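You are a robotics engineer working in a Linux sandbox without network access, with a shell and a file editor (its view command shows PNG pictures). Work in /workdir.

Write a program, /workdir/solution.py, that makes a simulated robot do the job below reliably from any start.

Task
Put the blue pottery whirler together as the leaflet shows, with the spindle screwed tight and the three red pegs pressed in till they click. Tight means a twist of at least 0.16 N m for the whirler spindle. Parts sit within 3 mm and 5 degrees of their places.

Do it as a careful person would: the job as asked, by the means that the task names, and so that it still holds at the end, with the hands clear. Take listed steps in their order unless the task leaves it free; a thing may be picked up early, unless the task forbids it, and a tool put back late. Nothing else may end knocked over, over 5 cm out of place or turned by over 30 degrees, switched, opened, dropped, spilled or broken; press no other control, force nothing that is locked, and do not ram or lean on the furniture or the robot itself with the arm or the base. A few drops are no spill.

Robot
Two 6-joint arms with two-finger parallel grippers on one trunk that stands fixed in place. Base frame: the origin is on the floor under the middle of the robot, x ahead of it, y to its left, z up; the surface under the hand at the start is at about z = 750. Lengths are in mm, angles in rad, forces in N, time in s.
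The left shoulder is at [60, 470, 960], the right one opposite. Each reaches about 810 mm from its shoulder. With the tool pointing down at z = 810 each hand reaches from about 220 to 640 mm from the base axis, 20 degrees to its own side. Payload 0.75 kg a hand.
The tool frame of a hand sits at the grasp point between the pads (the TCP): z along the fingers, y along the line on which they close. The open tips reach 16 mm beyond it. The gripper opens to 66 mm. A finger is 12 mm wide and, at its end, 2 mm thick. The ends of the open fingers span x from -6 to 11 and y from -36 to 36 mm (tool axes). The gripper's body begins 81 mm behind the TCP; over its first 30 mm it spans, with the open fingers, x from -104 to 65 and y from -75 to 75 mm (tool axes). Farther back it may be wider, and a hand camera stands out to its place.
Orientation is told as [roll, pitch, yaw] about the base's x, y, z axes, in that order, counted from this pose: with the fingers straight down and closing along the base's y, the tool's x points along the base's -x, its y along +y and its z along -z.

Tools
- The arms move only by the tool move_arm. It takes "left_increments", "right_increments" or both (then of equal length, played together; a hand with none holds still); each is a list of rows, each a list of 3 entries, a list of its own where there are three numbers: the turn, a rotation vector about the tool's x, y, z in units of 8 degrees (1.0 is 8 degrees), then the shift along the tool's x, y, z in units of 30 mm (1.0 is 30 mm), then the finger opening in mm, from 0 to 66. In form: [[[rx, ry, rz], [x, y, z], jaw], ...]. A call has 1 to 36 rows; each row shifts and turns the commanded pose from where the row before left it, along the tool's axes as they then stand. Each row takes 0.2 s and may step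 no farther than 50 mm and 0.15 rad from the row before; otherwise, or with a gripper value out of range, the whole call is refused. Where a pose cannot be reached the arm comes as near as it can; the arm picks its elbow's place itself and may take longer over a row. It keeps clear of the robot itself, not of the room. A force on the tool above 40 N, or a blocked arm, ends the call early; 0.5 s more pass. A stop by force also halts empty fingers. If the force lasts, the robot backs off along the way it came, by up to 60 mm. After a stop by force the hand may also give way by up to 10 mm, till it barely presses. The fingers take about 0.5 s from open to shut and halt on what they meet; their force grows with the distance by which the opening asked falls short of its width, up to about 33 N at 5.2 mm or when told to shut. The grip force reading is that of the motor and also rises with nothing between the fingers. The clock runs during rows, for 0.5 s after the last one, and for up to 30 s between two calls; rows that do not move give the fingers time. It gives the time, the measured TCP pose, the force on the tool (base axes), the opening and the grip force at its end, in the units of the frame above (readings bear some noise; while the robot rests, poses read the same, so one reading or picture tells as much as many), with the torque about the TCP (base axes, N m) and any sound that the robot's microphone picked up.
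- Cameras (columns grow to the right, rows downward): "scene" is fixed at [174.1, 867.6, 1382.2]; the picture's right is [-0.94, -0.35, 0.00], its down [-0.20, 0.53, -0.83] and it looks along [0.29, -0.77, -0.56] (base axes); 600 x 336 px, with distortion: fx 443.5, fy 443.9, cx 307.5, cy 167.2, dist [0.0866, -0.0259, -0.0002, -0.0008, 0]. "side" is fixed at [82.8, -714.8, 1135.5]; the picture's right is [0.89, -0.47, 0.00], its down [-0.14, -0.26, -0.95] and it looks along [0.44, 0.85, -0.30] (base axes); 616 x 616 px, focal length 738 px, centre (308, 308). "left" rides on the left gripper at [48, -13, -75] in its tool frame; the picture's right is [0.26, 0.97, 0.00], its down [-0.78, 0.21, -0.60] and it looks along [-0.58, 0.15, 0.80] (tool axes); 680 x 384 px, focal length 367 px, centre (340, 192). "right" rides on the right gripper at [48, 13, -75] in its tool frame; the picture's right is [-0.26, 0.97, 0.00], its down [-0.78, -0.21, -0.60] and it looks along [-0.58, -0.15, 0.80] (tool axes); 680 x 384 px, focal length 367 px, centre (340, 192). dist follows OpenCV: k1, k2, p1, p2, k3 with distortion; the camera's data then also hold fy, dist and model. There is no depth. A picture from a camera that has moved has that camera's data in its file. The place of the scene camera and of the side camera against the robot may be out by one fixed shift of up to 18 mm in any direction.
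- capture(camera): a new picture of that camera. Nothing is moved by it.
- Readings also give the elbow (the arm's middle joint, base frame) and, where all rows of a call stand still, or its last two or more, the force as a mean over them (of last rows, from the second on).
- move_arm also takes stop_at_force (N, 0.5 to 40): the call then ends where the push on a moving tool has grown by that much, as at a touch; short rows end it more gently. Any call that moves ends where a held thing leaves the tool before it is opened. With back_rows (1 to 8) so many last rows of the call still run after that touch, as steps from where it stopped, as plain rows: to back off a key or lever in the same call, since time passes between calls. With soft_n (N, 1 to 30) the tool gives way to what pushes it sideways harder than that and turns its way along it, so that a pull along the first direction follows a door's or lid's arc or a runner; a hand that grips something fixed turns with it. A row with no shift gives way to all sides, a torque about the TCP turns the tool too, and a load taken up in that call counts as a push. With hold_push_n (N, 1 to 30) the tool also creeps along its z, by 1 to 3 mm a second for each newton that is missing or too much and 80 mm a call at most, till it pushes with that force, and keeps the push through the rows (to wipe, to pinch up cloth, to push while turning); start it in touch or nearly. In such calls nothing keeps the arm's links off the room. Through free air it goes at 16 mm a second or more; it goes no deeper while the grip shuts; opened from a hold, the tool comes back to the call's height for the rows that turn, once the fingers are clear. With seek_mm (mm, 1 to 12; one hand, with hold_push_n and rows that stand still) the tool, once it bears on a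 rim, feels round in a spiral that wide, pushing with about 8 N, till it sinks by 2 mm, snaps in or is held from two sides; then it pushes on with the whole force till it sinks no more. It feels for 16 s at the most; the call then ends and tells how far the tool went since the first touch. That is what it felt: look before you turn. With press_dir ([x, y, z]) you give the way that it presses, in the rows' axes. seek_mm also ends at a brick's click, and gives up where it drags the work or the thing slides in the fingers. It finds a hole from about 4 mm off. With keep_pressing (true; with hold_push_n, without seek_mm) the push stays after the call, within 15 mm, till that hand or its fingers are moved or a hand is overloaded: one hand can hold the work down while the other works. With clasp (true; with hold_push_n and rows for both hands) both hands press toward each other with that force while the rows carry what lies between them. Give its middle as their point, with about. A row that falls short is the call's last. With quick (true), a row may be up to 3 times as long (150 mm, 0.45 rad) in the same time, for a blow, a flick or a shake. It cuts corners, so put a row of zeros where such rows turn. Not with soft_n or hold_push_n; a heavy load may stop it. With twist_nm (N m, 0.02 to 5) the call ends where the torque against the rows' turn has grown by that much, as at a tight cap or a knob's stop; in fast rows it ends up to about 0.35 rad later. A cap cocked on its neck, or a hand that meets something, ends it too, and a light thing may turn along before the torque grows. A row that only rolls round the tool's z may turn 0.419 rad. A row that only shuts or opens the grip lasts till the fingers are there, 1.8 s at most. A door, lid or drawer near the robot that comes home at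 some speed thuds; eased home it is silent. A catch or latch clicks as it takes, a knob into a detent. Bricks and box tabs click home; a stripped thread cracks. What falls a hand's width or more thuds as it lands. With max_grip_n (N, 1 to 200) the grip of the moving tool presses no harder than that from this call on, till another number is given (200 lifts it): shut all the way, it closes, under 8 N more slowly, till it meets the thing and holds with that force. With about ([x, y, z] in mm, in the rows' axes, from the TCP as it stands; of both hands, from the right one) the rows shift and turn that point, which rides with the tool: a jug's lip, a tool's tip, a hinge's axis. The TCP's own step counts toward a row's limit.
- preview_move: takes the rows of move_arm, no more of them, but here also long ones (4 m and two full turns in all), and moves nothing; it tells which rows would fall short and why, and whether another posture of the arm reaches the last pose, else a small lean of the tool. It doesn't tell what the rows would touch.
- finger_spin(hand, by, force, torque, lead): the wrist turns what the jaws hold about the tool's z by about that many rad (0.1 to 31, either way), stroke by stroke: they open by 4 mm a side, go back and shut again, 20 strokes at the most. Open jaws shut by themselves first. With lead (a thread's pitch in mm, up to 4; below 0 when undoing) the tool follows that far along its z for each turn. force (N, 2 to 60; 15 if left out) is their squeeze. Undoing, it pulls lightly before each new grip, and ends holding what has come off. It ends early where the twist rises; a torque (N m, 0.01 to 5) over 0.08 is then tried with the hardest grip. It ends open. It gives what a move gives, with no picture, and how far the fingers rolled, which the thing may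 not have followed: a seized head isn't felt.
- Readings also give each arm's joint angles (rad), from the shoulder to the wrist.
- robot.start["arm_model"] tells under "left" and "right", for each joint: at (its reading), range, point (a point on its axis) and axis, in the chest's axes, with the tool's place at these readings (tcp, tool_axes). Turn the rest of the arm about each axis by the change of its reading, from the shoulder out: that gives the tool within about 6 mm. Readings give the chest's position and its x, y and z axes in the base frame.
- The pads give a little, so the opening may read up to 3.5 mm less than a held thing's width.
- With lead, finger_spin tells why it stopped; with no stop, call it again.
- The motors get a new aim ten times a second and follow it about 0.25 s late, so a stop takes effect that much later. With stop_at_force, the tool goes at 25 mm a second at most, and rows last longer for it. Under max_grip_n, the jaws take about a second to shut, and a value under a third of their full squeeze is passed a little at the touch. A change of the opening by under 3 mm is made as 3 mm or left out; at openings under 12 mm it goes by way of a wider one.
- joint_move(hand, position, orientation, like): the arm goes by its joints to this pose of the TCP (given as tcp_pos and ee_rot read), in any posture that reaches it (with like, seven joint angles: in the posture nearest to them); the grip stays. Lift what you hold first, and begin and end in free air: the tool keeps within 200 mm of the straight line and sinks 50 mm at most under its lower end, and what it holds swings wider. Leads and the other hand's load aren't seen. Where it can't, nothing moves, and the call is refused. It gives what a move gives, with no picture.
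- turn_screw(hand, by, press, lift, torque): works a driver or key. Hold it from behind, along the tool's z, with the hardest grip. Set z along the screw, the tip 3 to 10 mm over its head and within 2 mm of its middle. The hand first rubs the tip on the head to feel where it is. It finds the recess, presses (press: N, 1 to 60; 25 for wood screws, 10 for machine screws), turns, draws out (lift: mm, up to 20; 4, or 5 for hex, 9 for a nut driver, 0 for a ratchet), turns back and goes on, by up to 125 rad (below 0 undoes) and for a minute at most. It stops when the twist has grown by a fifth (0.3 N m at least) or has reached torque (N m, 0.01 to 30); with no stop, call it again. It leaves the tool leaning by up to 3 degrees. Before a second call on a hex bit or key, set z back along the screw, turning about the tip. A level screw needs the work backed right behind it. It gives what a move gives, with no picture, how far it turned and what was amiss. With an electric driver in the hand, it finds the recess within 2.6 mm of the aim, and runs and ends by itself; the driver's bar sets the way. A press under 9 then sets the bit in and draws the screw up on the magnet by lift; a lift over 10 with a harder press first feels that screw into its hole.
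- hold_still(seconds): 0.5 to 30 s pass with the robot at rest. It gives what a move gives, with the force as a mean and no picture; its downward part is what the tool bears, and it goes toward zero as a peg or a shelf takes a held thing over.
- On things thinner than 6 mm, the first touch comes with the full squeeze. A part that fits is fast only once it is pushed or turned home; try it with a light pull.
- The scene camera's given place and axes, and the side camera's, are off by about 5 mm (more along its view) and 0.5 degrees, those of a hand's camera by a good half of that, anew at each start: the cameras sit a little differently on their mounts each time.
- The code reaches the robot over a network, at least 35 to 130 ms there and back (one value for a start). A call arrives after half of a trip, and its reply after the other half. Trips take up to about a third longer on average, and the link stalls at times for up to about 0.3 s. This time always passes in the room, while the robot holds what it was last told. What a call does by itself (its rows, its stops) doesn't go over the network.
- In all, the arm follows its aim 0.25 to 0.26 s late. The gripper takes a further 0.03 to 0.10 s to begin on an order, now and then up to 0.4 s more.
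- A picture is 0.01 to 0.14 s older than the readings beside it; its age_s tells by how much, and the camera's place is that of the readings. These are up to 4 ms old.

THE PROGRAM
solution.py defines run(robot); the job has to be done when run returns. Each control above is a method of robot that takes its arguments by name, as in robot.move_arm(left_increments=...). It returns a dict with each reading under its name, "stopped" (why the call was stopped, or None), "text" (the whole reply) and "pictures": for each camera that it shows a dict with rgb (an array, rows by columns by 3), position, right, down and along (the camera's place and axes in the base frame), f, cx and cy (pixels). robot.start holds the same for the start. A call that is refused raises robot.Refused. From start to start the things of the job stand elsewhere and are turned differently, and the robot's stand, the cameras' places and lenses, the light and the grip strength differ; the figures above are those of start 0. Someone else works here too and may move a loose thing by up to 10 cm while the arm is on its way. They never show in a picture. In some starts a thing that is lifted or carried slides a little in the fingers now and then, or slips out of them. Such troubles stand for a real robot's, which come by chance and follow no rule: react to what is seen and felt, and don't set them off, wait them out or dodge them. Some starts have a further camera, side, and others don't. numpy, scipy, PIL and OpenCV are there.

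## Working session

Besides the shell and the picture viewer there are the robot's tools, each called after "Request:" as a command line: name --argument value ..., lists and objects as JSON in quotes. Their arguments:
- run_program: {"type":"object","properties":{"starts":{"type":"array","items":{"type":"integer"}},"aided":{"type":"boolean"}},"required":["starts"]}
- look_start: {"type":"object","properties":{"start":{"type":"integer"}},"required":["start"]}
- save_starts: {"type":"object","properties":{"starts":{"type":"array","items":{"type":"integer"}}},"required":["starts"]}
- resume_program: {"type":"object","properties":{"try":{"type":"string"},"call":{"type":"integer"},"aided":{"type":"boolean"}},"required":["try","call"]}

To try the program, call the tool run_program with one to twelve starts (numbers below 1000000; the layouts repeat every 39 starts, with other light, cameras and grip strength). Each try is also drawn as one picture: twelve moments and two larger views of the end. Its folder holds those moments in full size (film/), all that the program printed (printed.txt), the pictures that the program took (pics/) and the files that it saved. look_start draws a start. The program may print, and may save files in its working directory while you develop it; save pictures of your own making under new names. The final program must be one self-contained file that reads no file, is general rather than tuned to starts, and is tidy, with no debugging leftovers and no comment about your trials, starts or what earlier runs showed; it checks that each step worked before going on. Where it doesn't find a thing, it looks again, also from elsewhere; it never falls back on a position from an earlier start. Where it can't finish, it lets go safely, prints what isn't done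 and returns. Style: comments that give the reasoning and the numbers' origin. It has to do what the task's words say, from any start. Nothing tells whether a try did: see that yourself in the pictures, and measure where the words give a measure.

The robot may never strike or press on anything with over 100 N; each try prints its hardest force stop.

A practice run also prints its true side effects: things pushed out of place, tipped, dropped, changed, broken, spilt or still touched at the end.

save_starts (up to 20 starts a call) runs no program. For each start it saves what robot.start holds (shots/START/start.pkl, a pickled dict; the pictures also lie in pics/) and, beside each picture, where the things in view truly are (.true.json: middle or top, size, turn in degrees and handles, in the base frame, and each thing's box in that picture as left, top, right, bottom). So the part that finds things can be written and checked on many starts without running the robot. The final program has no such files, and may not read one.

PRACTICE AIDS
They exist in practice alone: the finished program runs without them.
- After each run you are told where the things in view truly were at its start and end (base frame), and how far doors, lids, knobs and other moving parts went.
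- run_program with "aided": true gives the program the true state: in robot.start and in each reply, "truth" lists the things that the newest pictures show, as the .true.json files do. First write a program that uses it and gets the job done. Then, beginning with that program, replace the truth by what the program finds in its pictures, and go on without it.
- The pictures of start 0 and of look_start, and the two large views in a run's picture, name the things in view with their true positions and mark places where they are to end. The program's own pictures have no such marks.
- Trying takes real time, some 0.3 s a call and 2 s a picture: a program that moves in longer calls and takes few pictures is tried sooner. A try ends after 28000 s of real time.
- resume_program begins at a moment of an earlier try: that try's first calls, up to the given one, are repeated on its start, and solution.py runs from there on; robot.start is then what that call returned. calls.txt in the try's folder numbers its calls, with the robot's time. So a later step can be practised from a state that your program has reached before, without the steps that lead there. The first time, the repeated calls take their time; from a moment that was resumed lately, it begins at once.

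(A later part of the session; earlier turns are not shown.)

```bash
cd /workdir && ls && cat build.sh && wc -l src/* && diff -r src src_v6 | head -400
```

```text
__pycache__
build.sh
dev
pics
runs
shots
solution.py
src
src_v1
src_v2
src_v3
src_v3b
src_v4
src_v5
src_v6
start0
#!/bin/bash
# build.sh experiment.py -> solution.py with tracing ; build.sh -> final
cd /workdir
if [ -n "$1" ]; then cat src/p?_*.py dev/trace.py $1 > solution.py; else cat src/p?_*.py | grep -v '^ *TRACE(' > solution.py; fi
python3 -m py_compile solution.py
   132 src/p0_base.py
    81 src/p1_kin.py
   243 src/p2_shapes.py
   294 src/p3_vision.py
   143 src/p4_room.py
   142 src/p5_arm.py
   392 src/p6_eyes.py
   164 src/p7_plan.py
   214 src/p8_hands.py
   573 src/p9_job.py
  2378 total
diff -r src/p4_room.py src_v6/p4_room.py
4c4
<     """A part and where it is believed to be; match tells how well the search has borne that out."""
---
>     """A part and where it is believed to be."""
6,7c6,7
<     def __init__(self, shape, pose, match=1.0):
<         self.shape, self.pose, self.match = shape, pose, match
---
>     def __init__(self, shape, pose):
>         self.shape, self.pose = shape, pose
diff -r src/p5_arm.py src_v6/p5_arm.py
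112,113c112
<             # Toward the end, one more step is less and less likely to do better.
<             if norm(miss) < within * (1 + 2 * (attempt / tries) ** 2) or attempt == tries:
---
>             if norm(miss) < within or attempt == tries:
diff -r src/p6_eyes.py src_v6/p6_eyes.py
259c259
<         hiding = [] if shape in THICKNESS else known
---
>         hiding = known if places[:, 2].max() == TABLE or shape is HEAD else []
285c285
<             thing = Thing(shape, nudge(guess, off * [1, 1, 0, 0, 0, 1]) if rests else fit.pose, fit.match)
---
>             thing = Thing(shape, nudge(guess, off * [1, 1, 0, 0, 0, 1]) if rests else fit.pose)
362,364c362
<         views, unknown, wanted, resting_on = [], self.room.unknown, area(12), area(STEPS[shape], *heights)
<         for board in self.room.of(BOARD) if shape in (PEG, SPINDLE) else []:
<             resting_on = np.r_[resting_on, resting_on[board.distance(resting_on + 9 * Z) < 0] + BOARD_TOP * Z]
---
>         views, unknown = [], self.room.unknown
367a366
>                 wanted, places = area(12), area(STEPS[shape], *heights)
370,374c369,370
<                 found = self.search(shape, views, resting_on[apart(resting_on, near) < reach], 1)
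<                 # A part that fits its usual rests badly or not at all may have come to lie aslant.
<                 if fallen and (found[0].match < 0.6 if found else turn_number):
<                     centre, radius, least = ((found[0].middle, 35, found[0].match) if found else
<                                              (near, min(reach, 260), 0.62 - 0.03 * turn_number))
---
>                 found = self.search(shape, views, places[apart(places, near) < reach], 1)
>                 if not found and fallen and turn_number:
376,377c372,373
<                     fit = self.search_fallen(shape, views, places[apart(places, centre) < radius])
<                     found = [fit] if fit and fit.match > least else found
---
>                     fit = self.search_fallen(shape, views, places[apart(places, near) < min(reach, 260)])
>                     found = [fit] if fit and fit.match > 0.62 - 0.03 * turn_number else []
diff -r src/p8_hands.py src_v6/p8_hands.py
174,183c174,177
<         on_table = rests[spot(rests)[:, 2] < TABLE + BOARD_TOP]  # From the board a part may roll off.
<         # Where the fingertips reach below the part, it has to fall the last bit.
<         for choice, fall in ((on_table, 0), (rests, 0), (on_table, 7), (rests, 7)):
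<             try:
<                 rest = self.best_put(arm, shift(fall * Z) @ choice)
<                 break
<             except Trouble:
<                 pass
<         else:
<             raise Trouble(f'no place to lay the {arm.load.shape.name} down')
---
>         try:
>             rest = self.best_put(arm, rests)
>         except Trouble:  # The fingertips reach below the part, so it has to fall the last bit.
>             rest = self.best_put(arm, shift(7 * Z) @ rests)
190c184
<         self.let_go(arm, shift(np.r_[off[:2], -fall]) @ rest)
---
>         self.let_go(arm, shift(np.r_[off[:2], spot(rests[0] - rest)[2]]) @ rest)
diff -r src/p9_job.py src_v6/p9_job.py
75,76c75
<             onto_axis = shift(np.r_[(spot(pose) - spot(thing.pose))[:2], step[2]])
<             thing.pose = (change if thing.shape in (HEAD, PEG) else onto_axis) @ thing.pose
---
>             thing.pose = (change if thing.shape in (HEAD, PEG) else shift(step[:3])) @ thing.pose
122,123d120
<             elif fit.match < 0.25 < fit.visible:
<                 continue  # The whirler has been moved since the last look.
196d192
<             self.bring_within(585)  # Here the hand may lean, so it reaches a little farther than for the spindle.
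218,220d213
<     def loose_pins(self):
<         return [part for part in self.room.of(PEG) + self.room.of(SPINDLE) if part not in self.stack]
< 
222c215
<         """A place for the foot where the left hand can work on it from straight above."""
---
>         """Where the foot must stand for the left hand to work on it from straight above."""
223a217,219
>         # With its wrist 400 over the table, the arm reaches 556 from the shoulder.
>         if apart(here, shoulder) < 556:
>             return here
229c225
<         small = Room(self.loose_pins() + self.room.of(LEAFLET))
---
>         small = Room(self.room.of(PEG) + self.room.of(SPINDLE) + self.room.of(LEAFLET))
246c242
<         for part in self.loose_pins():
---
>         for part in self.room.of(PEG) + self.room.of(SPINDLE):
263,264c259
<         passed = [thing for thing in self.besides(self.foot) if thing not in self.stack]
<         costs = effort(arm, tools, holds[0].jaw, passed, 0.01).sum(0)
---
>         costs = effort(arm, tools, holds[0].jaw, self.besides(self.foot), 0.01).sum(0)
281d275
<         self.move_whirler(self.foot.pose)
284,285c278
<     def bring_within(self, reach):
<         """Pull the foot nearer if it stands farther than this from the left shoulder."""
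---
>     def make_ready(self):
287,288d279
<             if apart(self.foot.middle, spot(self.left.shoulder)) < reach:
<                 return
289a281,282
>             if apart(place, self.foot.middle) < 1:
>                 return
398d390
<         self.bring_within(556)  # So far the arm reaches with its wrist 400 over the table, upright over the spindle.
399a392
>             self.make_ready()
424,428c417,418
<         if not arm.clicked:
<             self.see_load(arm, self.look(arm))
<             off = between(home, arm.pose @ arm.load.pose)
<             if off[2] < -4.5 or norm(off[3:5]) > 10 * DEG:
<                 raise Trouble('the peg is not in its hole')
---
>         if not arm.clicked and self.see_load(arm, self.look(arm)) and lean(arm.pose @ arm.load.pose) > 10 * DEG:
>             raise Trouble('the peg has swung out of its hole')
```

```bash
cd /workdir && cat src/p0_base.py src/p1_kin.py src/p2_shapes.py
```

```text
"""Put the pottery whirler together as its leaflet shows.

Order of the leaflet: foot, spindle (screwed in), washer, ball ring, washer,
head, three pegs (pressed in).

The arms are soft and their readings are degrees off, so the program first
calibrates each arm and its camera by looking at the foot from several sides.
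Parts are found by fitting the edges of their models to the hand cameras'
pictures: on the table before each grip, in the fingers before each fitting,
and on the whirler afterwards. Lengths are in mm, angles in rad, forces in N.
A pose is a 4 x 4 matrix in the base frame; most helpers take stacks of them.
"""
import copy
import itertools

import cv2
import numpy as np
from numpy.linalg import inv, norm
from scipy.spatial.transform import Rotation

X, Y, Z = np.eye(3)
DEG = np.pi / 180
TABLE = 750.0  # The task's table height; calibration makes it exact by definition.


class Trouble(Exception):
    """A step did not work out; the caller looks again and retries, or gives up."""


class Lost(Exception):
    """The job cannot be finished."""


class Missing(Trouble):
    """A part has to be looked for anew."""

    def __init__(self, thing, why='is not where it was'):
        super().__init__(f'the {thing.shape.name} {why}')
        self.thing = thing


# ------------------------------------------------------------------ geometry

def unit(v):
    return v / np.maximum(norm(v, axis=-1, keepdims=True), 1e-12)


def shift(v):
    v = np.asarray(v, float)
    pose = np.tile(np.eye(4), v.shape[:-1] + (1, 1))
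    pose[..., :3, 3] = v
    return pose


def turn(axis, angle=1.0):
    vector = np.asarray(axis, float) * np.asarray(angle, float)[..., None]
    pose = shift(np.zeros(vector.shape))
    matrices = Rotation.from_rotvec(vector.reshape(-1, 3)).as_matrix()
    pose[..., :3, :3] = matrices.reshape(vector.shape + (3,))
    return pose


def frame(axes, origin):
    """The pose whose axes are nearest to the given (rounded) columns."""
    u, _, vt = np.linalg.svd(axes)
    pose = shift(origin)
    pose[:3, :3] = u @ vt
    return pose


def spot(pose):
    return pose[..., :3, 3]


def carry(pose, points):
    return points @ np.swapaxes(pose[..., :3, :3], -1, -2) + pose[..., None, :3, 3]


def nudge(pose, step):
    """Shift a pose by step[:3] and turn it about its origin by step[3:] (base axes)."""
    moved = turn(step[..., 3:]) @ pose
    moved[..., :3, 3] = spot(pose) + step[..., :3]
    return moved


def between(start, end):
    """The step with which nudge takes start to end."""
    matrices = end[..., :3, :3] @ np.swapaxes(start[..., :3, :3], -1, -2)
    vector = Rotation.from_matrix(matrices.reshape(-1, 3, 3)).as_rotvec()
    return np.concatenate([spot(end) - spot(start), vector.reshape(matrices.shape[:-1])], -1)


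def aligned(place, pose):
    """place, turned about its own z to be as like pose as it can be."""
    m = inv(place) @ pose
    return place @ turn(Z, np.arctan2(m[1, 0] - m[0, 1], m[0, 0] + m[1, 1]))


def lean(pose):
    """The angle between a pose's z and the vertical."""
    return np.arccos(np.clip(pose[..., 2, 2], -1, 1))


def apart(a, b):
    """The level distance between points."""
    return norm((a - b)[..., :2], axis=-1)


def grid(*axes):
    return np.stack(np.meshgrid(*axes, indexing='ij'), -1).reshape(-1, len(axes)).astype(float)


def spread(reach, step):
    """Evenly spaced values from -reach to reach, 0 among them."""
    count = int(reach / step + 1e-6)
    return np.arange(-count, count + 1) * step


def around(count):
    return np.arange(count) * 2 * np.pi / count


def scattered(total, count):
    """Up to count indices, spread by the golden ratio so that no pattern is missed."""
    return np.unique(np.int32(np.arange(count) * 0.618034 % 1 * total))


def circle(radius, height, count):
    angles = around(count)
    return np.c_[radius * np.cos(angles), radius * np.sin(angles), np.full(count, float(height))]


# ---------------------------------------------------------------- kinematics

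# Link lengths, the upper arm's built-in bend and the ranges are those of
# robot.start["arm_model"]. The elbow is kept from stretching and the wrist from
# straightening, because near those singular postures the arm does not follow well.
UPPER_ARM, BEND, FOREARM, HAND = 305.85, 0.196, 300.0, 199.7
LOWEST = np.array([-1.7, -1.6, 0.55, -2.7, 0.28, -2.95])
HIGHEST = np.array([1.7, 1.2, 2.7, 2.7, 2.05, 2.95])
FINGERS_DOWN = turn(Y, np.pi)

# How far an arm may be from its model: joint zeros (the task speaks of 2 to 6
# degrees in all), the camera on its mount (half of 5 mm and 0.5 degrees, with a
# reserve), and the shoulder against the table.
ERROR_SIZES = np.r_[np.array([1.5, 1.5, 1.5, 3, 2, 2.5]) * DEG, [3.0] * 3, [0.3 * DEG] * 3, 1.0, 1.0, 3.0, [0.2 * DEG] * 2, 1e-5]


class Chain:
    """One arm's geometry: as the robot reckons it, and as calibration finds it."""

    def __init__(self, name):
        self.side = s = {'left': -1.0, 'right': 1.0}[name]
        self.shoulder = shift([60, -470 * s, 960])
        # The camera's place on the gripper, as given in the task.
        axes = [[-0.256 * s, 0.9667, 0], [-0.7756, -0.2054 * s, -0.597], [-0.577, -0.1528 * s, 0.8023]]
        self.mount = frame(np.transpose(axes), [48.2, 12.8 * s, -74.7])
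        self.error = np.zeros(len(ERROR_SIZES))
        self.shunned = []  # Tool poses that have led to trouble.

    def links(self, q):
        """Elbow, wrist and tool, from the shoulder."""
        upper = turn(Z, self.side * q[..., 0]) @ turn(Y, q[..., 1] + BEND)
        elbow = upper @ shift(Z * UPPER_ARM) @ turn(Y, q[..., 2] - BEND)
        wrist = elbow @ shift(Z * FOREARM) @ turn(Z, self.side * q[..., 3])
        tool = wrist @ turn(Y, q[..., 4]) @ turn(Z, self.side * q[..., 5]) @ shift(Z * HAND)
        return elbow, wrist, tool

    def angles(self, tool):
        """The inverse of links (elbow up, wrist bent forward), and whether it reaches."""
        wrist = spot(tool) - HAND * tool[..., :3, 2]
        cosine = ((wrist ** 2).sum(-1) - UPPER_ARM ** 2 - FOREARM ** 2) / (2 * UPPER_ARM * FOREARM)
        fold = np.arccos(np.clip(cosine, -1, 1))
        waist = np.arctan2(wrist[..., 1], wrist[..., 0])
        pitch = (np.arctan2(norm(wrist[..., :2], axis=-1), wrist[..., 2])
                 - np.arctan2(FOREARM * np.sin(fold), UPPER_ARM + FOREARM * np.cos(fold)))
        rest = turn(Y, -pitch - fold) @ turn(Z, -waist) @ tool
        return np.stack([self.side * waist, pitch - BEND, fold + BEND,
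                         self.side * np.arctan2(rest[..., 1, 2], rest[..., 0, 2]), lean(rest),
                         self.side * np.arctan2(rest[..., 2, 1], -rest[..., 2, 0])], -1)

    def told(self, q):
        """The tool pose that the robot would report at these joint readings."""
        return self.shoulder @ self.links(q)[2]

    def untold(self, pose):
        return self.angles(inv(self.shoulder) @ pose)

    def base(self, error=None):
        return nudge(self.shoulder, (self.error if error is None else error)[12:])

    def tool(self, q, error=None):
        """Where the tool truly is at these joint readings."""
        error = self.error if error is None else error
        return self.base(error) @ self.links(q + error[:6])[2]

    def lens(self, error=None):
        """The camera in the tool's frame."""
        return nudge(self.mount, (self.error if error is None else error)[6:12])

    def camera(self, q, error=None):
        return self.tool(q, error) @ self.lens(error)

    def solve(self, tool):
        """The joint readings at which the tool truly has this pose."""
        return self.angles(inv(self.base()) @ tool) - self.error[:6]

    def leeway(self, q):
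        """How far inside the allowed ranges a posture lies; below 0 it is out."""
        room = np.minimum(q - LOWEST, HIGHEST - q).min(-1)
        return np.where(q[..., 2] + self.error[2] > BEND + 0.2, room, -1.0)


# -------------------------------------------------------------- part models

class Piece:
    """A convex (radius, height) profile, turned about z or swept along an outline."""

    def __init__(self, profile, outline=None, at=(0, 0), step=3.0):
        self.profile = np.array(profile, float)
        self.at = np.r_[at, 0.0]
        self.round = outline is None
        if self.round:
            count = 72 if self.profile[:, 0].max() > 30 else 32
            # Slightly enlarged, so that the polygon's sides straddle the circle.
            outline = circle(1 + (np.pi / count) ** 2 / 2.5, 0, count)[:, :2]
        outline = np.array(outline, float)
        sides = np.roll(outline, -1, 0) - outline
        self.walls = unit(np.c_[sides[:, 1], -sides[:, 0]])
        self.widths = (self.walls * outline).sum(1)
        runs = np.roll(self.profile, -1, 0) - self.profile
        faces = unit(np.c_[runs[:, 1], -runs[:, 0]])
        real = self.profile[:, 0] + np.roll(self.profile[:, 0], -1) > 0  # The axis is no face.
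        self.faces, self.levels = faces[real], (faces * self.profile).sum(1)[real]
        corners = np.array([np.c_[outline * r, np.full(len(outline), z)] for r, z in self.profile])
        normals = unit(np.array([np.c_[self.walls * a, np.full(len(outline), b)] for a, b in faces]))
        edges = []  # Point, direction, and the normals of the two faces that meet there.
        for i, j in np.ndindex(corners.shape[:2]):
            start = corners[i, j]
            for end, other in ((corners[i, (j + 1) % len(outline)], normals[i - 1, j]),
                               (corners[(i + 1) % len(corners), j], normals[i, j - 1])):
                length = norm(end - start)
                if length > 0.3 and normals[i, j] @ other < 0.99999 and norm((start + end)[:2]) > 0.2:
                    count = max(1, int(length / step + 0.43))
                    edges += [(self.at + start + (end - start) * (k + 0.5) / count,
                               (end - start) / length, normals[i, j], other) for k in range(count)]
        self.edges = np.array(edges)
        # Convex bits that together make up the piece: one for each side, if it has a bore.
        sectors = np.concatenate([corners, np.roll(corners, 1, 1)]).swapaxes(0, 1) + self.at
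        self.bits = sectors if self.profile[:, 0].min() > 0 else sectors.reshape(1, -1, 3)

    def distance(self, points):
        """At most the distance to the surface; below 0 inside."""
        points = points - self.at
        if self.round:
            radius = np.hypot(points[..., 0], points[..., 1])
        else:
            radius = (points[..., :2] @ self.walls.T - self.widths).max(-1) + 1
        return (np.stack([radius, points[..., 2]], -1) @ self.faces.T - self.levels).max(-1)


def rod(*profile, **options):
    """A piece without a bore, from the outer points of its profile."""
    return Piece([(0, profile[0][1]), *profile, (0, profile[-1][1])], **options)


def block(half_x, half_y, bottom, top, angle=0.0, **options):
    corners = np.array([[1, -1], [1, 1], [-1, 1], [-1, -1]]) * [half_x, half_y]
    return rod((1, bottom), (1, top), outline=corners @ turn(Z, angle)[:2, :2].T, **options)


def drawn_circle(radius, height, at=(0, 0)):
    """Edges for a circle that shows on a top face, such as the dark of a hole."""
    count = int(np.clip(3 * radius, 12, 48))
    points, up = circle(radius, height, count), np.tile(Z, (count, 1))
    return np.stack([points + np.r_[at, 0], unit(np.cross(up, points)), up, -up], 1)


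PROBES = np.geomspace(1, 70, 10)[:, None]  # Where along a line of sight a part may hide its own edge.


class Shape:
    """A part's model: its edges for the cameras, its body for keeping clear.

    marks are points on it that show its colour. rests lists how it can lie on
    a flat top (the pose over the touched point, for heading 0); headings is how
    many different headings the search tries.
    """

    def __init__(self, name, pieces, colour=None, marks=(), drawn=(), rests=(np.eye(4),), headings=(0.0,)):
        self.name, self.pieces, self.colour = name, pieces, colour
        self.marks, self.rests, self.headings = np.array(marks, float), np.array(rests), np.array(headings)
        edges = list(drawn)
        for piece in pieces:
            bare = np.ones(len(piece.edges), bool)
            for other in pieces:
                if other is not piece:
                    bare &= other.distance(piece.edges[:, 0]) > 0.05
            edges.append(piece.edges[bare])
        self.edges = np.vstack(edges)
        # Creases of under 60 degrees are too faint to count on, except as outlines.
        self.sharp = (self.edges[:, 2] * self.edges[:, 3]).sum(1) < 0.52
        self.planes = (self.edges[:, 2:] * self.edges[:, :1]).sum(2)
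        self.low, self.high = self.edges[:, 0].min(0), self.edges[:, 0].max(0)
        self.middle = (self.low + self.high) / 2
        self.radius = norm(self.edges[:, 0] - self.middle, axis=1).max()
        self.skin = self.edges[scattered(len(self.edges), 120), 0]
        self.bits = [bit for piece in pieces for bit in piece.bits]

    def distance(self, points):
        return np.min([piece.distance(points) for piece in self.pieces], 0)

    def poses(self, headings):
        return (turn(Z, headings)[:, None] @ self.rests).reshape(-1, 4, 4)

    def slants(self):
        """Poses about its middle in which it may lie when it has fallen on something."""
        if len(self.headings) > 1:
            turns = (turn(Z, self.headings)[:, None] @ turn(Y, (90 + spread(60, 15)) * DEG)).reshape(-1, 4, 4)
            turns = np.r_[turns, turn(Y, [0, np.pi])]
        else:
            turns = turn(np.concatenate([circle(14 * k * DEG, 0, max(1, 5 * k)) for k in range(4)]))
        return turns @ shift(-self.middle)

    def seen(self, pose, eye, most=None):
        """Points and directions (own frame) of the edges that show from eye."""
        points, along = self.edges[:, 0], self.edges[:, 1]
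        eye = carry(inv(pose), eye[None])[0]
        a, b = (self.edges[:, 2:] @ eye > self.planes).T
        shows = np.flatnonzero((a != b) | (a & self.sharp))
        if most:
            shows = shows[scattered(len(shows), most)]
        probes = points[shows, None] + unit(eye - points[shows])[:, None] * PROBES
        shows = shows[(self.distance(probes) > -0.15).all(1)]
        return points[shows], along[shows]


def lying(height, rise=0.0):
    """A pin-like part on its side, its top end toward +x and raised by the angle rise."""
    return shift(Z * height) @ turn(Y, np.pi / 2 - rise)


# The parts' dimensions were measured in close pictures of them. Foot, head, rings
# and board have their origin in the middle of their underside; spindle and peg
# have it half way along, with z toward the end that is up in the whirler.
FOOT_TOP, FOOT_BOSS = 42.0, 24.0
SPINDLE_TIP, HEX_BOTTOM, HEX_TOP, SPINDLE_TOP = -37.0, -28.0, -12.0, 37.0
PEG_TIP, PEG_SHOULDER, PEG_TOP = -21.0, -10.2, 21.0
HEAD_TOP, HUB = 40.0, 21.0
BOSSES = circle(56, HEAD_TOP, 3)
BOARD_TOP, POST_TOP = 18.0, 26.0
POSTS = np.array([[x, -30, POST_TOP] for x in (-90, -15, 60)], float)

FOOT = Shape(
    'foot',
    [rod((68, 0), (68, 13.3), (61, 19.7), (50, 23.6), (36, 26.4), (24, 28.3)),
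     Piece([(6.7, 27), (FOOT_BOSS, 27), (FOOT_BOSS, 39.5), (21.8, FOOT_TOP), (6.7, FOOT_TOP)])],
    'blue', np.r_[circle(58, 21, 10), circle(36, 27, 6)], [drawn_circle(5.24, 39.5)])
# The spindle lies on its hexagon. Its shaft rests on the same top (8 degrees
# down), or on the board's edge (12 degrees up), where it may have rolled onto a corner.
SPINDLE = Shape(
    'spindle',
    [rod((1, HEX_BOTTOM), (1, HEX_TOP), outline=carry(turn(Z, np.pi / 6), circle(17.32, 0, 6))[:, :2]),
     rod((8, HEX_TOP - 0.5), (8, 35.5), (6.5, SPINDLE_TOP)),
     rod((4.6, SPINDLE_TIP), (4.6, HEX_BOTTOM + 0.5))],
    'grey', np.outer([0, -22, -16, -8, 8, 16, 24, 32], Z),
    rests=[lying(13.3, -8 * DEG), lying(21, 12 * DEG), lying(22.5, 12 * DEG) @ turn(Z, 30 * DEG)], headings=around(36))
PEG = Shape(
    'peg',
    [rod((8, PEG_SHOULDER), (8, 18.3), (5.3, PEG_TOP)), rod((3, PEG_TIP), (4, -20), (4, PEG_SHOULDER + 0.5))],
    'red', np.outer([3, -7, -2, 8, 13, 18], Z), rests=[lying(8)], headings=around(24))
END_FOR_END = shift((PEG_SHOULDER + PEG_TOP) * Z) @ turn(X, np.pi)  # Leaves a peg's red body where it is.
WASHER = Shape(
    'washer', [Piece([(8.5, 1), (9.5, 0), (18.4, 0), (19, 0.6), (19, 6.4), (18.4, 7), (9.5, 7), (8.5, 6)])],
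    'grey', circle(16, 7, 10))
# The ball ring's cage is 5.3 thick; its balls stand out to 8.
BALL_RING = Shape(
    'ball ring', [Piece([(8.5, 1.35), (18.4, 1.35), (19, 1.95), (19, 6.05), (18.4, 6.65), (8.5, 6.65)])],
    'warm', circle(17.5, 6.65, 10))
THICKNESS = {WASHER: 7.0, BALL_RING: 8.0}
# The head's round pieces are searched for first, because they need no heading.
RIM = Shape('rim', [Piece([(66, 26), (80, 26), (80, HEAD_TOP), (66, HEAD_TOP)]), rod((HUB, 0), (HUB, HEAD_TOP))],
            'grey', np.r_[[HEAD_TOP * Z], circle(14, HEAD_TOP, 3), circle(70, HEAD_TOP, 12)])
HEAD = Shape(
    'head',
    RIM.pieces
    + [block(23.5, 3.65, 30, HEAD_TOP, angle, at=middle[:2], step=5)
       for angle, middle in zip(around(3), -circle(43, 0, 3))]
    + [block(14, 3.65, 30, HEAD_TOP, angle, at=middle[:2], step=5)
       for angle, middle in zip(around(3), circle(33.5, 0, 3))]
    + [Piece([(4.8, 26), (11, 26), (11, HEAD_TOP), (4.8, HEAD_TOP)], at=boss[:2]) for boss in BOSSES],
    'grey', RIM.marks, headings=around(90)[:30])
BOARD = Shape(
    'board', [block(125, 60, 0, BOARD_TOP, step=8)]
    + [rod((14, BOARD_TOP), (14, POST_TOP), (6, POST_TOP + 5), at=post[:2], step=30) for post in POSTS],
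    drawn=[drawn_circle(r, BOARD_TOP, (x, 30)) for x, r in ((-90, 4.6), (-30, 4.6), (30, 4.6), (95, 5.3))],
    headings=around(120))
# The leaflet is 420 wide and 306 tall, and leans back by 30 degrees from its lower edge.
LEANING = shift(5 * Z) @ turn(Y, 30 * DEG)
SHEET = Shape('sheet', [block(1, 210, 0, 306, step=14)], 'grey', grid([-1], spread(200, 50), [12, 150]),
              rests=[LEANING], headings=spread(21, 3) * DEG)
LEAFLET = Shape('leaflet', [block(70, 210, 0, 306, at=(69, 0), step=14)])  # With the stand behind it.

# A finger as its outline in the hand's camera gives it: corners as x, distance out
# from the jaw's face, z. It is a wedge whose middle lies 2.6 off the tool's axis,
# with a round lump at its root.
PAD_X, FINGERTIP, OPEN = 2.6, 16.0, 66.0
WEDGE = np.array([[PAD_X + side * x, out, z] for side in (-1, 1) for x, out, z in
                  ((5.1, 0, FINGERTIP), (5.1, 2.8, FINGERTIP), (28.5, 6.8, -62), (22, 34.3, -62))])
LUMP = np.array([[x, out, z] for out in (8, 34) for x, z in ((0, -48), (24, -45), (32, -53), (34, -66), (0, -66))])


def both_fingers(points, width):
    return np.array([(points + Y * width / 2) * [1, side, 1] for side in (-1, 1)])


class Group:
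    """Things that stand together, as one model to fit; its frame is that of the first."""

    colour = None

    def __init__(self, things):
        self.members = [(thing.shape, inv(things[0].pose) @ thing.pose) for thing in things]

    def seen(self, pose, eye, most=None):
        edges, inner_eye = [], carry(inv(pose), eye[None])
        for shape, place in self.members:
            points, along = shape.seen(pose @ place, eye)
            edges.append((carry(place, points), along @ place[:3, :3].T))
        points, along = (np.concatenate(column) for column in zip(*edges))
        probes = points[:, None] + unit(inner_eye - points)[:, None] * PROBES
        shows = np.all([shape.distance(carry(inv(place), probes)) > -0.5 for shape, place in self.members], (0, 2))
        return points[shows], along[shows]


class OpenFingers:
    """The open fingers as a model to fit: they show how the camera sits on its hand."""

    colour = None

    @staticmethod
    def seen(pose, eye, most=None):
        eye = carry(inv(pose), eye[None])
        points, along = [], []
        for corners in both_fingers(WEDGE, OPEN):
            rays = corners - eye
            outline = corners[cv2.convexHull(np.float32(rays[:, :2] / rays[:, 2:]), returnPoints=False)[:, 0]]
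            for start, end in zip(outline, np.roll(outline, -1, 0)):
                points += list(np.linspace(start, end, 2 + int(norm(end - start) ** 0.7 * 2.5))[1:-1])
                along += [unit(end - start)] * (len(points) - len(along))
        near_tip = np.flatnonzero(np.array(points)[:, 2] > -30)
        if most:
            near_tip = near_tip[scattered(len(near_tip), most)]
        return np.array(points)[near_tip], np.array(along)[near_tip]
```

```bash
cd /workdir && cat src/p3_vision.py src/p4_room.py
```

```text
# -------------------------------------------------------------------- vision

GLARE = 248  # Pixels this bright have lost their colour.


class View:
    """A hand camera's picture, and where that camera stood."""

    def __init__(self, picture, arm):
        self.arm, self.width, self.load = arm, arm.width, copy.copy(arm.load)
        told = frame(np.c_[picture['right'], picture['down'], picture['along']], picture['position'])
        self.q = arm.untold(told @ inv(arm.mount))
        self.rgb = picture['rgb']
        self.focal, self.centre = picture['f'], np.array([picture['cx'], picture['cy']]) - 0.5
        self.size = np.array(self.rgb.shape[1::-1])
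        self.place()

    def place(self):
        """Take up the arm's present calibration, and blank out the fingers."""
        self.camera, self.tool = self.arm.camera(self.q), self.arm.tool(self.q)
        self.eye = spot(self.camera)
        self.free, self.maps = self.between_fingers(self.arm, self.width), {}
        self.heeded = np.ones_like(self.free)  # Where edges count.

    def between_fingers(self, arm, width=OPEN, load=None):
        """The pixels that an arm's fingers, and what they hold, leave free in its camera."""
        mask, tool = np.ones(self.rgb.shape[:2], np.uint8), self.camera @ inv(arm.lens())
        for corners in (*both_fingers(WEDGE, width), *both_fingers(LUMP, width)):
            self.blank(mask, carry(tool, corners))
        for bit in load.shape.bits if load else []:
            self.blank(mask, carry(tool @ load.pose, bit))
        return mask

    def blank(self, mask, points, margin=3):
        points = points[(points - self.eye) @ self.camera[:3, 2] > 5]
        if len(points):
            outline = cv2.convexHull(np.int32(np.clip(self.project(points), -5000, 5000).round()))
            cv2.fillConvexPoly(mask, outline, 0)
            cv2.polylines(mask, [outline], True, 0, 2 * margin + 1)

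    def beside(self, things, load=True):
        """The free pixels that none of these things covers, nor the load."""
        mask = self.between_fingers(self.arm, self.width, self.load if load else None)
        for thing in things:
            for bit in thing.shape.bits:
                self.blank(mask, carry(thing.pose, bit))
        return mask

    def past(self, things, load=True):
        """This view, for what shows beside these things and the load."""
        view = copy.copy(self)
        view.free, view.maps = self.beside(things, load), {}
        return view

    def only(self, colour):
        """This view without the edges that lie away from a colour."""
        view = copy.copy(self)
        view.heeded, view.maps = cv2.dilate(np.uint8(self.colour(colour) > 0.5), np.ones((5, 5))), {}
        return view

    def pixels(self, local):
        return local[..., :2] / np.maximum(local[..., 2:], 1) * self.focal + self.centre

    def project(self, points):
        return self.pixels((points - self.eye) @ self.camera[:3, :3])

    def look_up(self, image, pixels, outside=0):
        u, v = np.moveaxis(np.clip(pixels + 0.5, 2, self.size - 3).astype(int), -1, 0)
        return np.where((u > 2) & (v > 2) & (u < self.size[0] - 3) & (v < self.size[1] - 3), image[v, u], outside)

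    def shows(self, points):
        return self.look_up(self.free, self.project(points)) > 0

    def tints(self):
        """Per pixel, log(red / blue) and log(red / green): these ignore brightness."""
        red, green, blue = np.log(cv2.blur(self.rgb, (3, 3)).astype(np.float32) + 8).transpose(2, 0, 1)
        return red - blue, red - green

    def wood(self):
        """Tints from the middle of the work area, most of which is bare table."""
        points = grid(np.arange(280, 620, 8), np.arange(-220, 340, 8), [TABLE])
        pixels = self.project(points[self.shows(points)])
        pixels = pixels[self.look_up(self.rgb[..., 0], pixels) < GLARE]
        return np.array([self.look_up(tint, pixels) for tint in self.tints()])

    def colour(self, name):
        """How well each pixel has a colour (0 to 1), judged against the table's wood."""
        if name not in self.maps:
            warmth, redness = (tint - wood for tint, wood in zip(self.tints(), self.arm.wood))
            margin = {'blue': -0.6 - warmth, 'red': redness - 0.4,
                      'grey': np.minimum(-0.15 - warmth, warmth + 1.0),
                      'warm': np.minimum(warmth + 0.15, 0.4 - redness)}[name]  # Wood and brass.
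            fits = np.clip(0.5 + margin * 6, 0, 1)
            if name in ('grey', 'warm'):  # In glare, wood and metal look alike.
                fits[self.rgb[..., :2].min(2) >= GLARE] = 0.55
            self.maps[name] = np.where(self.free, fits, 0.3).astype(np.float32)
        return self.maps[name]

    def red_overlap(self, pose):
        """The pixels in which a peg's red body and the red round about it coincide, and those in either."""
        body, pin = PEG.bits
        masks = np.ones((3,) + self.free.shape, np.uint8)
        for mask, points in zip(masks, (body, pin, (body - body.mean(0)) * 2.2 + body.mean(0))):
            self.blank(mask, carry(pose, points), 0)
        body, pin, near = (masks == 0) & (self.free > 0)
        if carry(inv(pose), self.eye[None])[0, 2] < PEG_SHOULDER:  # The pin stands in front.
            body &= ~pin
        red = near & (self.colour('red') > 0.5)
        return (body & red).sum(), (body | red).sum()

    def stark(self):
        """The picture with departures from the wood's colour stressed, and shadows on it subdued."""
        if 'stark' not in self.maps:
            warmth, redness = self.arm.wood
            wood = unit(np.exp([0, -redness, -warmth]))
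            self.maps['stark'] = self.rgb @ np.float32(2 * np.eye(3) - 1.3 * np.outer(wood, wood))
        return self.maps['stark']

    def edge_maps(self, slack):
        """For eight directions, how clear an edge runs that way within slack pixels."""
        if 0 not in self.maps:
            smooth = cv2.GaussianBlur(self.stark(), (0, 0), 0.8)
            dx, dy = cv2.Sobel(smooth, -1, 1, 0, scale=1 / 8), cv2.Sobel(smooth, -1, 0, 1, scale=1 / 8)
            xx, xy, yy = (dx * dx).sum(2), (dx * dy).sum(2), (dy * dy).sum(2)
            across = [s * s * xx - 2 * s * c * xy + c * c * yy for c, s, _ in np.float32(circle(1, 0, 16)[:8])]
            # Wood grain and noise stay under 3 grey levels a pixel; 15 is a sure edge.
            strength = np.clip((np.sqrt(xx + yy) - 3) / 12, 0, 1) * self.free * self.heeded
            self.maps[0] = np.uint8([255 * strength * np.clip(a / (xx + yy + 1), 0, 1) ** 4 for a in across])
        if slack not in self.maps:
            wide, narrow = (cv2.getStructuringElement(cv2.MORPH_ELLIPSE, (2 * r + 1,) * 2) for r in (slack, slack // 2))
            maps = np.array([cv2.dilate(m, wide) // 2 + cv2.dilate(m, narrow) // 2 for m in self.maps[0]])
            maps[:, self.free == 0] = maps[:, [0, -1]] = maps[:, :, [0, -1]] = 70  # Unseen: neither for nor against.
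            self.maps[slack] = maps
        return self.maps[slack]

    def rate(self, shape, poses, offsets, slack):
        """Scores (0 to 1) for each pose at each offset; edges may be slack mm off."""
        middle = offsets.mean(0)
        pixels = self.focal * slack / norm(spot(poses[0]) + middle - self.eye)
        maps = self.edge_maps(int(np.clip(round(pixels), 1, 12)))
        axes = self.camera[:3, :3]
        moves = np.float32(offsets @ axes)[:, None]

        def indices(points):
            local = np.float32((points - self.eye) @ axes) + moves
            scale = self.focal / np.maximum(local[..., 2], 1)
            return [np.clip(local[..., k] * scale + np.float32(self.centre[k] + 0.5), 0, self.size[k] - 1).astype(int)
                    for k in (1, 0)]

        scores = []
        for pose in poses:
            points, along = shape.seen(pose, self.eye - middle, 90)
            points, along = carry(pose, points), along @ pose[:3, :3].T
            du, dv = (self.project(points + middle + along) - self.project(points + middle)).T
            ways = np.round(np.arctan2(dv, du) * 8 / np.pi).astype(int) % 8
            score = maps[(ways, *indices(points))].mean(1) / 255
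            if shape.colour:
                score = 0.7 * score + 0.3 * self.colour(shape.colour)[tuple(indices(carry(pose, shape.marks)))].mean(1)
            scores.append(score)
        return np.array(scores)

    def edges(self, points, along, reach):
        """Look reach pixels to both sides of model edges for the picture's edge.

        Gives the normals in the picture, how far along them the edge lies, its
        contrast, and whether the place can be seen at all.
        """
        pixels = self.project(points)
        tangents = unit(self.project(points + 0.2 * along) - pixels)
        normals = np.c_[-tangents[:, 1], tangents[:, 0]]
        steps = spread(reach + 1.5, 0.5)
        where = (pixels[:, None, None] + steps[:, None, None] * normals[:, None, None]
                 + spread(1.5, 1.5)[:, None] * tangents[:, None, None])
        samples = cv2.remap(self.stark(), np.float32(where.reshape(len(points), -1, 2)), None, cv2.INTER_LINEAR,
                            borderMode=cv2.BORDER_REPLICATE)
        profile = samples.reshape(where.shape[:3] + (3,)).mean(2)
        slope = norm(profile[:, 4:] - profile[:, :-4], axis=2)
        before, here, after, steps = slope[:, :-2], slope[:, 1:-1], slope[:, 2:], steps[3:-3]
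        peaks = here * (here >= before) * (here > after) * self.look_up(self.heeded, where[:, 3:-3, 1])
        best = np.arange(len(points)), (peaks * np.exp(-0.8 * (steps / reach) ** 2)).argmax(1)
        bend = np.minimum(before[best] - 2 * here[best] + after[best], -1e-6)
        offsets = steps[best[1]] + np.clip(0.25 * (before[best] - after[best]) / bend, -0.5, 0.5)
        clear = self.look_up(self.free, pixels) * self.look_up(self.free, pixels + offsets[:, None] * normals)
        return normals, offsets, peaks[best] * clear, clear > 0


def doubt(sizes, axes=np.eye(4)):
    """The information matrix of a pose known to these sizes (mm, degrees) along axes."""
    rotation = np.kron(np.eye(2), axes[:3, :3])
    return rotation @ np.diag((np.array(sizes, float) * ([1] * 3 + [DEG] * 3)) ** -2.0) @ rotation.T


class Fit:
    """A model drawn onto the edges in some views, starting from a guess.

    match is the share of its visible edges that the pictures confirm, visible the
    share that is in view, tint how well the colour agrees, and knowledge the
    information that the edges gave.
    """

    def __init__(self, shape, guess, views, prior, slack=3.0):
        self.shape, self.pose = shape, guess
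        widest = np.clip(slack * views[-1].focal / norm(spot(guess) - views[-1].eye), 3, 14)
        for reach in np.r_[np.geomspace(widest, 2, 5), 1.5]:
            rows, offsets, contrast, clear = (np.concatenate(column) for column in
                                              zip(*[self.compare(view, reach) for view in views]))
            step, drift = np.zeros(6), between(guess, self.pose)
            for _ in range(6):
                # Faint edges count less, and far ones are likely something else's.
                weights = np.clip((contrast - 7) / 14, 0, 1) / (1 + ((offsets - rows @ step) * 4 / reach) ** 2)
                self.knowledge = rows.T @ (rows * weights[:, None])
                step = np.linalg.solve(self.knowledge + prior, rows.T @ (weights * offsets) - prior @ drift)
            self.pose = nudge(self.pose, step)
        self.visible = clear.mean()
        self.match = ((contrast > 10) & (np.abs(offsets - rows @ step) < 1)).sum() / (clear.sum() + 3)
        self.tint = 1.0
        if shape is PEG:
            both, either = np.sum([view.red_overlap(self.pose) for view in views], 0)
            self.tint = both / (either + 5)
        elif shape.colour:
            marks = carry(self.pose, shape.marks)
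            tints = [view.look_up(view.colour(shape.colour), view.project(marks))[view.shows(marks)] for view in views]
            self.tint = (np.concatenate(tints).sum() + 0.25) / (sum(map(len, tints)) + 0.5)

    @property
    def worth(self):
        """What tells rival fits apart; only a peg's colour is clear enough for that."""
        return self.match + self.tint * (self.shape is PEG)

    def compare(self, view, reach):
        points, along = self.shape.seen(self.pose, view.eye)
        points = carry(self.pose, points)
        normals, offsets, contrast, clear = view.edges(points, along @ self.pose[:3, :3].T, reach)
        # How each point's picture moves along its normal as the model shifts and turns.
        local = (points - view.eye) @ view.camera[:3, :3]
        inward = -(normals * local[:, :2]).sum(1) / local[:, 2]
        pull = np.c_[normals, inward] * view.focal / local[:, 2:] @ view.camera[:3, :3].T
        return np.c_[pull, np.cross(points - spot(self.pose), pull)], offsets, contrast, clear


def best_poses(views, shape, poses, offsets, slack, count=3):
    """The best-rated poses that lie clearly apart, as (score, pose)."""
    scores = np.mean([view.rate(shape, poses, offsets, slack) for view in views], 0)
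    found = []
    for _ in range(min(count, len(offsets))):
        which, where = np.unravel_index(scores.argmax(), scores.shape)
        found.append((scores[which, where], shift(offsets[where]) @ poses[which]))
        scores[np.ix_(norm(poses[:, :3, :3] - poses[which, :3, :3], axis=(1, 2)) < 0.6,
                      norm(offsets - offsets[where], axis=1) < 4 * slack)] = 0
    return found


def showing_best(views, masks, points, count):
    """The views that show these points best: most of them, and from near."""
    worth = np.array([view.look_up(mask, view.project(points)).mean() ** 2 / norm(view.eye - points.mean(0))
                      for view, mask in zip(views, masks)])
    return [views[k] for k in np.argsort(-worth)[:count] if worth[k] > 0.25 * worth.max()]


def scan(views, masks, shape, places, step, fallen=False):
    """Guesses (score, pose) for a part from the pixels in masks.

    It rests on one of places, or if it has fallen, it lies aslant with its middle there.
    """
    poses = shape.slants() if fallen else shape.poses(shape.headings)
    middles, pin = places + carry(poses[0], shape.middle[None]), len(shape.headings) > 1
    # The part's colour must show there from most sides; that spares most of the search.
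    shown, votes = np.zeros((2, len(views), len(places)))
    for k, (view, mask) in enumerate(zip(views, masks)):
        shown[k] = view.look_up(mask, view.project(middles)) * (norm(middles - view.eye, axis=1) < 560)
        there = shown[k] > 0
        if pin:
            tint, marks = cv2.dilate(view.colour(shape.colour), np.ones((5, 5))), middles[there, None]
        else:
            tint, marks = view.colour(shape.colour), places[there, None] + carry(poses[0], shape.marks[::2])
        votes[k, there] = view.look_up(tint, view.project(marks), 0.4).mean(1)
    keep = votes.sum(0) > 0.57 * shown.sum(0) + 0.02
    if pin:  # So must edges, close by.
        busy = [view.look_up(cv2.blur(view.edge_maps(0).max(0), (25, 25)), view.project(middles)) for view in views]
        keep &= ((np.array(busy) - 25.0) * shown).sum(0) > 0
    places, shown = places[keep], shown[:, keep]
    # Wood shows round a part on the table, but not round things on the floor.
    round_about = places[:, None] + circle(min(shape.radius, 85) + 8, 0, 8)
    wood = [view.look_up(view.colour('warm'), view.project(round_about), 0.3).mean(1) for view in views]
    keep = fallen | (((np.array(wood) - 0.42) * shown).sum(0) > 0)
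    # Which edges show depends on the direction of sight, so the search goes by tiles.
    places, found = places[keep], []
    tiles = np.unique(places // [70, 70, 40 if fallen else 5], axis=0, return_inverse=True)[1].ravel()
    for tile in np.unique(tiles):
        own = places[tiles == tile]
        best = showing_best(views, masks, np.resize(own, shape.skin.shape) + carry(poses[0], shape.skin), 2)
        found += best_poses(best, shape, poses, own, 0.7 * step, 2) if best else []
    return sorted(found, key=lambda guess: -guess[0])

# ------------------------------------------------------------- keeping clear

class Thing:
    """A part and where it is believed to be; match tells how well the search has borne that out."""

    def __init__(self, shape, pose, match=1.0):
        self.shape, self.pose, self.match = shape, pose, match

    @property
    def middle(self):
        return carry(self.pose, self.shape.middle[None])[0]

    def distance(self, points):
        """Exact enough within 25 mm; farther off, the distance to a ball or box round it."""
        distance = norm(points - self.middle, axis=-1) - self.shape.radius
        near = distance < 100
        if near.any():
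            local = carry(inv(self.pose), points[near])
            boxed = np.maximum(self.shape.low - local, local - self.shape.high).max(-1)
            boxed[boxed < 25] = self.shape.distance(local[boxed < 25])
            distance[near] = boxed
        return distance


def finger_points():
    """Points all over a finger's wedge, closest together at its tip."""
    tips, roots = WEDGE[[0, 1, 4, 5]], WEDGE[[2, 3, 6, 7]]
    rings = tips + (roots - tips) * (np.array([0, 3, 6, 9, 12.5, 16, 20, 24, 29, 35, 42, 50, 58, 68, 78]) / 78)[:, None, None]
    return np.concatenate([rings, (rings[:, :2] + rings[:, 2:]) / 2], 1).reshape(-1, 3)


FINGER = np.r_[finger_points(), LUMP]
# The gripper's body in the tool's frame, measured with the other hand's camera:
# the fingers' rail, the camera, the large box opposite it, and the wrist.
BOX = grid([-116, -88, -62], [-24, 0, 24], [-98, -120, -142])
BODY = np.r_[grid([-29, 0, 29], spread(74, 18.5), [-77]), grid([-29, 29], spread(74, 37), [-104]),
             grid([44, 65], [-32, 0, 32], [-74, -96]), BOX, circle(32, -135, 6), circle(32, -170, 6)]
BODY_MARGIN = 7.0  # Covers the gaps between the body's points.
MARGIN = 22.0      # The room kept on the way: a fast arm cuts corners and trails by a centimetre.


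def off_line(points, start, end):
    """Distances of points from stretches (one stretch for each set of points)."""
    run, points = (end - start)[:, None], points - start[:, None]
    share = np.clip((points * run).sum(-1) / (run * run).sum(-1), 0, 1)
    return norm(points - share[..., None] * run, axis=-1)


def off_platform(points):
    """The robot's own platform ends at x = 165 and is 100 higher than the table."""
    return np.maximum(points[..., 0] - 165, points[..., 2] - TABLE - 100)


class Room:
    """What stands on the table, and how a hand gets past it."""

    def __init__(self, things=(), unknown=0.0, wall=None):
        self.things, self.chance = list(things), np.random.default_rng(1)
        self.unknown = unknown  # Things not yet found, or moved since, may lie this high anywhere.
        self.wall = wall        # Till the leaflet is found, it may rise anywhere beyond this x.

    def of(self, shape):
        return [thing for thing in self.things if thing.shape is shape]

    def distance(self, points, table=True):
        x, _, z = np.moveaxis(points, -1, 0)
        distance = off_platform(points) - 5
        if table:
            # Fingers may come closer to the table than to things: a touch there does no harm.
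            # The layer in which unknown things may lie is not forbidden, but counts as tight.
            height = z - TABLE + 2 + np.clip(z - TABLE + 2, 0, 4)
            distance = np.minimum(distance, np.maximum(height - self.unknown, height * MARGIN / (MARGIN + self.unknown)))
        if self.wall and not self.of(LEAFLET):
            distance = np.minimum(distance, (self.wall - x) * np.cos(30 * DEG) + (z - TABLE) * np.sin(30 * DEG))
        for thing in self.things:
            distance = np.minimum(distance, thing.distance(points))
        return distance

    def clearance(self, arm, q, jaw, load=None):
        """For each posture, the least room round arm, fingers and load."""
        if len(q) > 400:  # In batches, to spare memory.
            jaw = np.broadcast_to(jaw, len(q))
            return np.concatenate([self.clearance(arm, q[k:k + 400], jaw[k:k + 400], load) for k in range(0, len(q), 400)])
        elbow, wrist, tool = (arm.base() @ link for link in arm.links(q + arm.error[:6]))
        forearm = spot(wrist)[:, None] + (spot(elbow) - spot(wrist))[:, None] * np.array([[0], [0.2], [0.4]])
        fingers = both_fingers(FINGER, np.reshape(jaw, (-1, 1, 1)))
        points = [np.concatenate([carry(tool, finger) for finger in fingers], 1), carry(tool, BODY), forearm]
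        margins = [0, BODY_MARGIN, 50]
        if load:
            points, margins = points + [carry(tool @ load.pose, load.shape.skin)], margins + [0]
        margins = np.repeat(margins, [len(part[0]) for part in points])
        room = (self.distance(np.concatenate(points, 1)) - margins).min(1)
        # The gripper must also stay off its own forearm, upper arm and shoulder, and
        # the robot will not bring it within 22 of the platform, by its own reckoning.
        shoulder = np.tile(spot(arm.shoulder), (len(q), 1))
        slack = np.min([off_line(carry(tool, BOX), spot(elbow), spot(wrist)).min(1) - 42,
                        off_line(points[1], shoulder, spot(elbow)).min(1) - 70,
                        off_line(points[1], shoulder, shoulder - 110 * Z).min(1) - 95,
                        off_platform(carry(arm.told(q), BODY)).min(1) - 22, 100 * (arm.leeway(q) + 0.05)], 0)
        return np.where(slack < 0, np.minimum(slack, room), room)

    def ways(self, arm, goal):
        """Ways to try: straight in the joints, arching up from the shoulder, or backing into the open first."""
        yield [goal]
        for rise, fold in grid([0.12, 0.25, 0.4], [1, 0]):
            high = np.clip(np.array([arm.q, goal]) + [0, -rise, fold * rise, 0, 0, 0], LOWEST, HIGHEST)
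            yield from ([high.mean(0), goal], [high[0], goal], [high[1], goal], [*high, goal])
        exits = []
        for end in (arm.q, goal):
            near = np.clip(end + self.chance.normal(size=(120, 6)) * 55 / LEVERS, LOWEST, HIGHEST)
            room = [np.minimum(self.clearance(arm, end + share * (near - end), arm.width, arm.load), 70 * share)
                    for share in (0.25, 0.5, 1)]
            exits.append(near[np.argsort(-np.sum(room, 0))[:3]])
        for first, last in itertools.product(*exits):
            middle = (first + last) / 2
            yield from ([first, last, goal], [first, np.r_[middle[0], PARKED[1:3], middle[3:]], last, goal],
                        [first, np.r_[first[0], PARKED[1:]], np.r_[last[0], PARKED[1:]], last, goal])

    def route(self, arm, goal):
        """Postures that lead the arm to goal and the pace that suits them, or None.

        Near a tight end the way may be as tight. Where no way has the full margin,
        half of it will do for an arm that goes slowly.
        """
        ends = self.clearance(arm, np.array([arm.q, goal]), arm.width, arm.load) - 2.5
        if ends[1] < -4:
            return None
        for margin, pace in ((MARGIN, 30 if arm.load else 44), (MARGIN / 2, 14)):
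            for way in self.ways(arm, goal):
                steps = np.concatenate([np.linspace(a, b, 3 + int(np.abs((b - a) * LEVERS).sum() / margin))
                                        for a, b in zip([arm.q] + way, way)])
                from_ends = np.abs((steps[:, None] - [arm.q, goal]) * LEVERS).max(2)
                needed = np.minimum(margin, (ends + margin / 150 * from_ends).min(1))
                if all((self.clearance(arm, steps[part], arm.width, arm.load) >= needed[part]).all()
                       for part in (slice(2, None, 4), slice(None))):
                    return way, pace
        return None


LEVERS = np.array([500, 500, 380, 180, 200, 100])  # Roughly how far the gripper goes per rad of each joint.
PARKED = np.array([0.0, -0.5, 2.0, 0.0, 1.6, 0.0])  # Hand high in front of its own shoulder.
```

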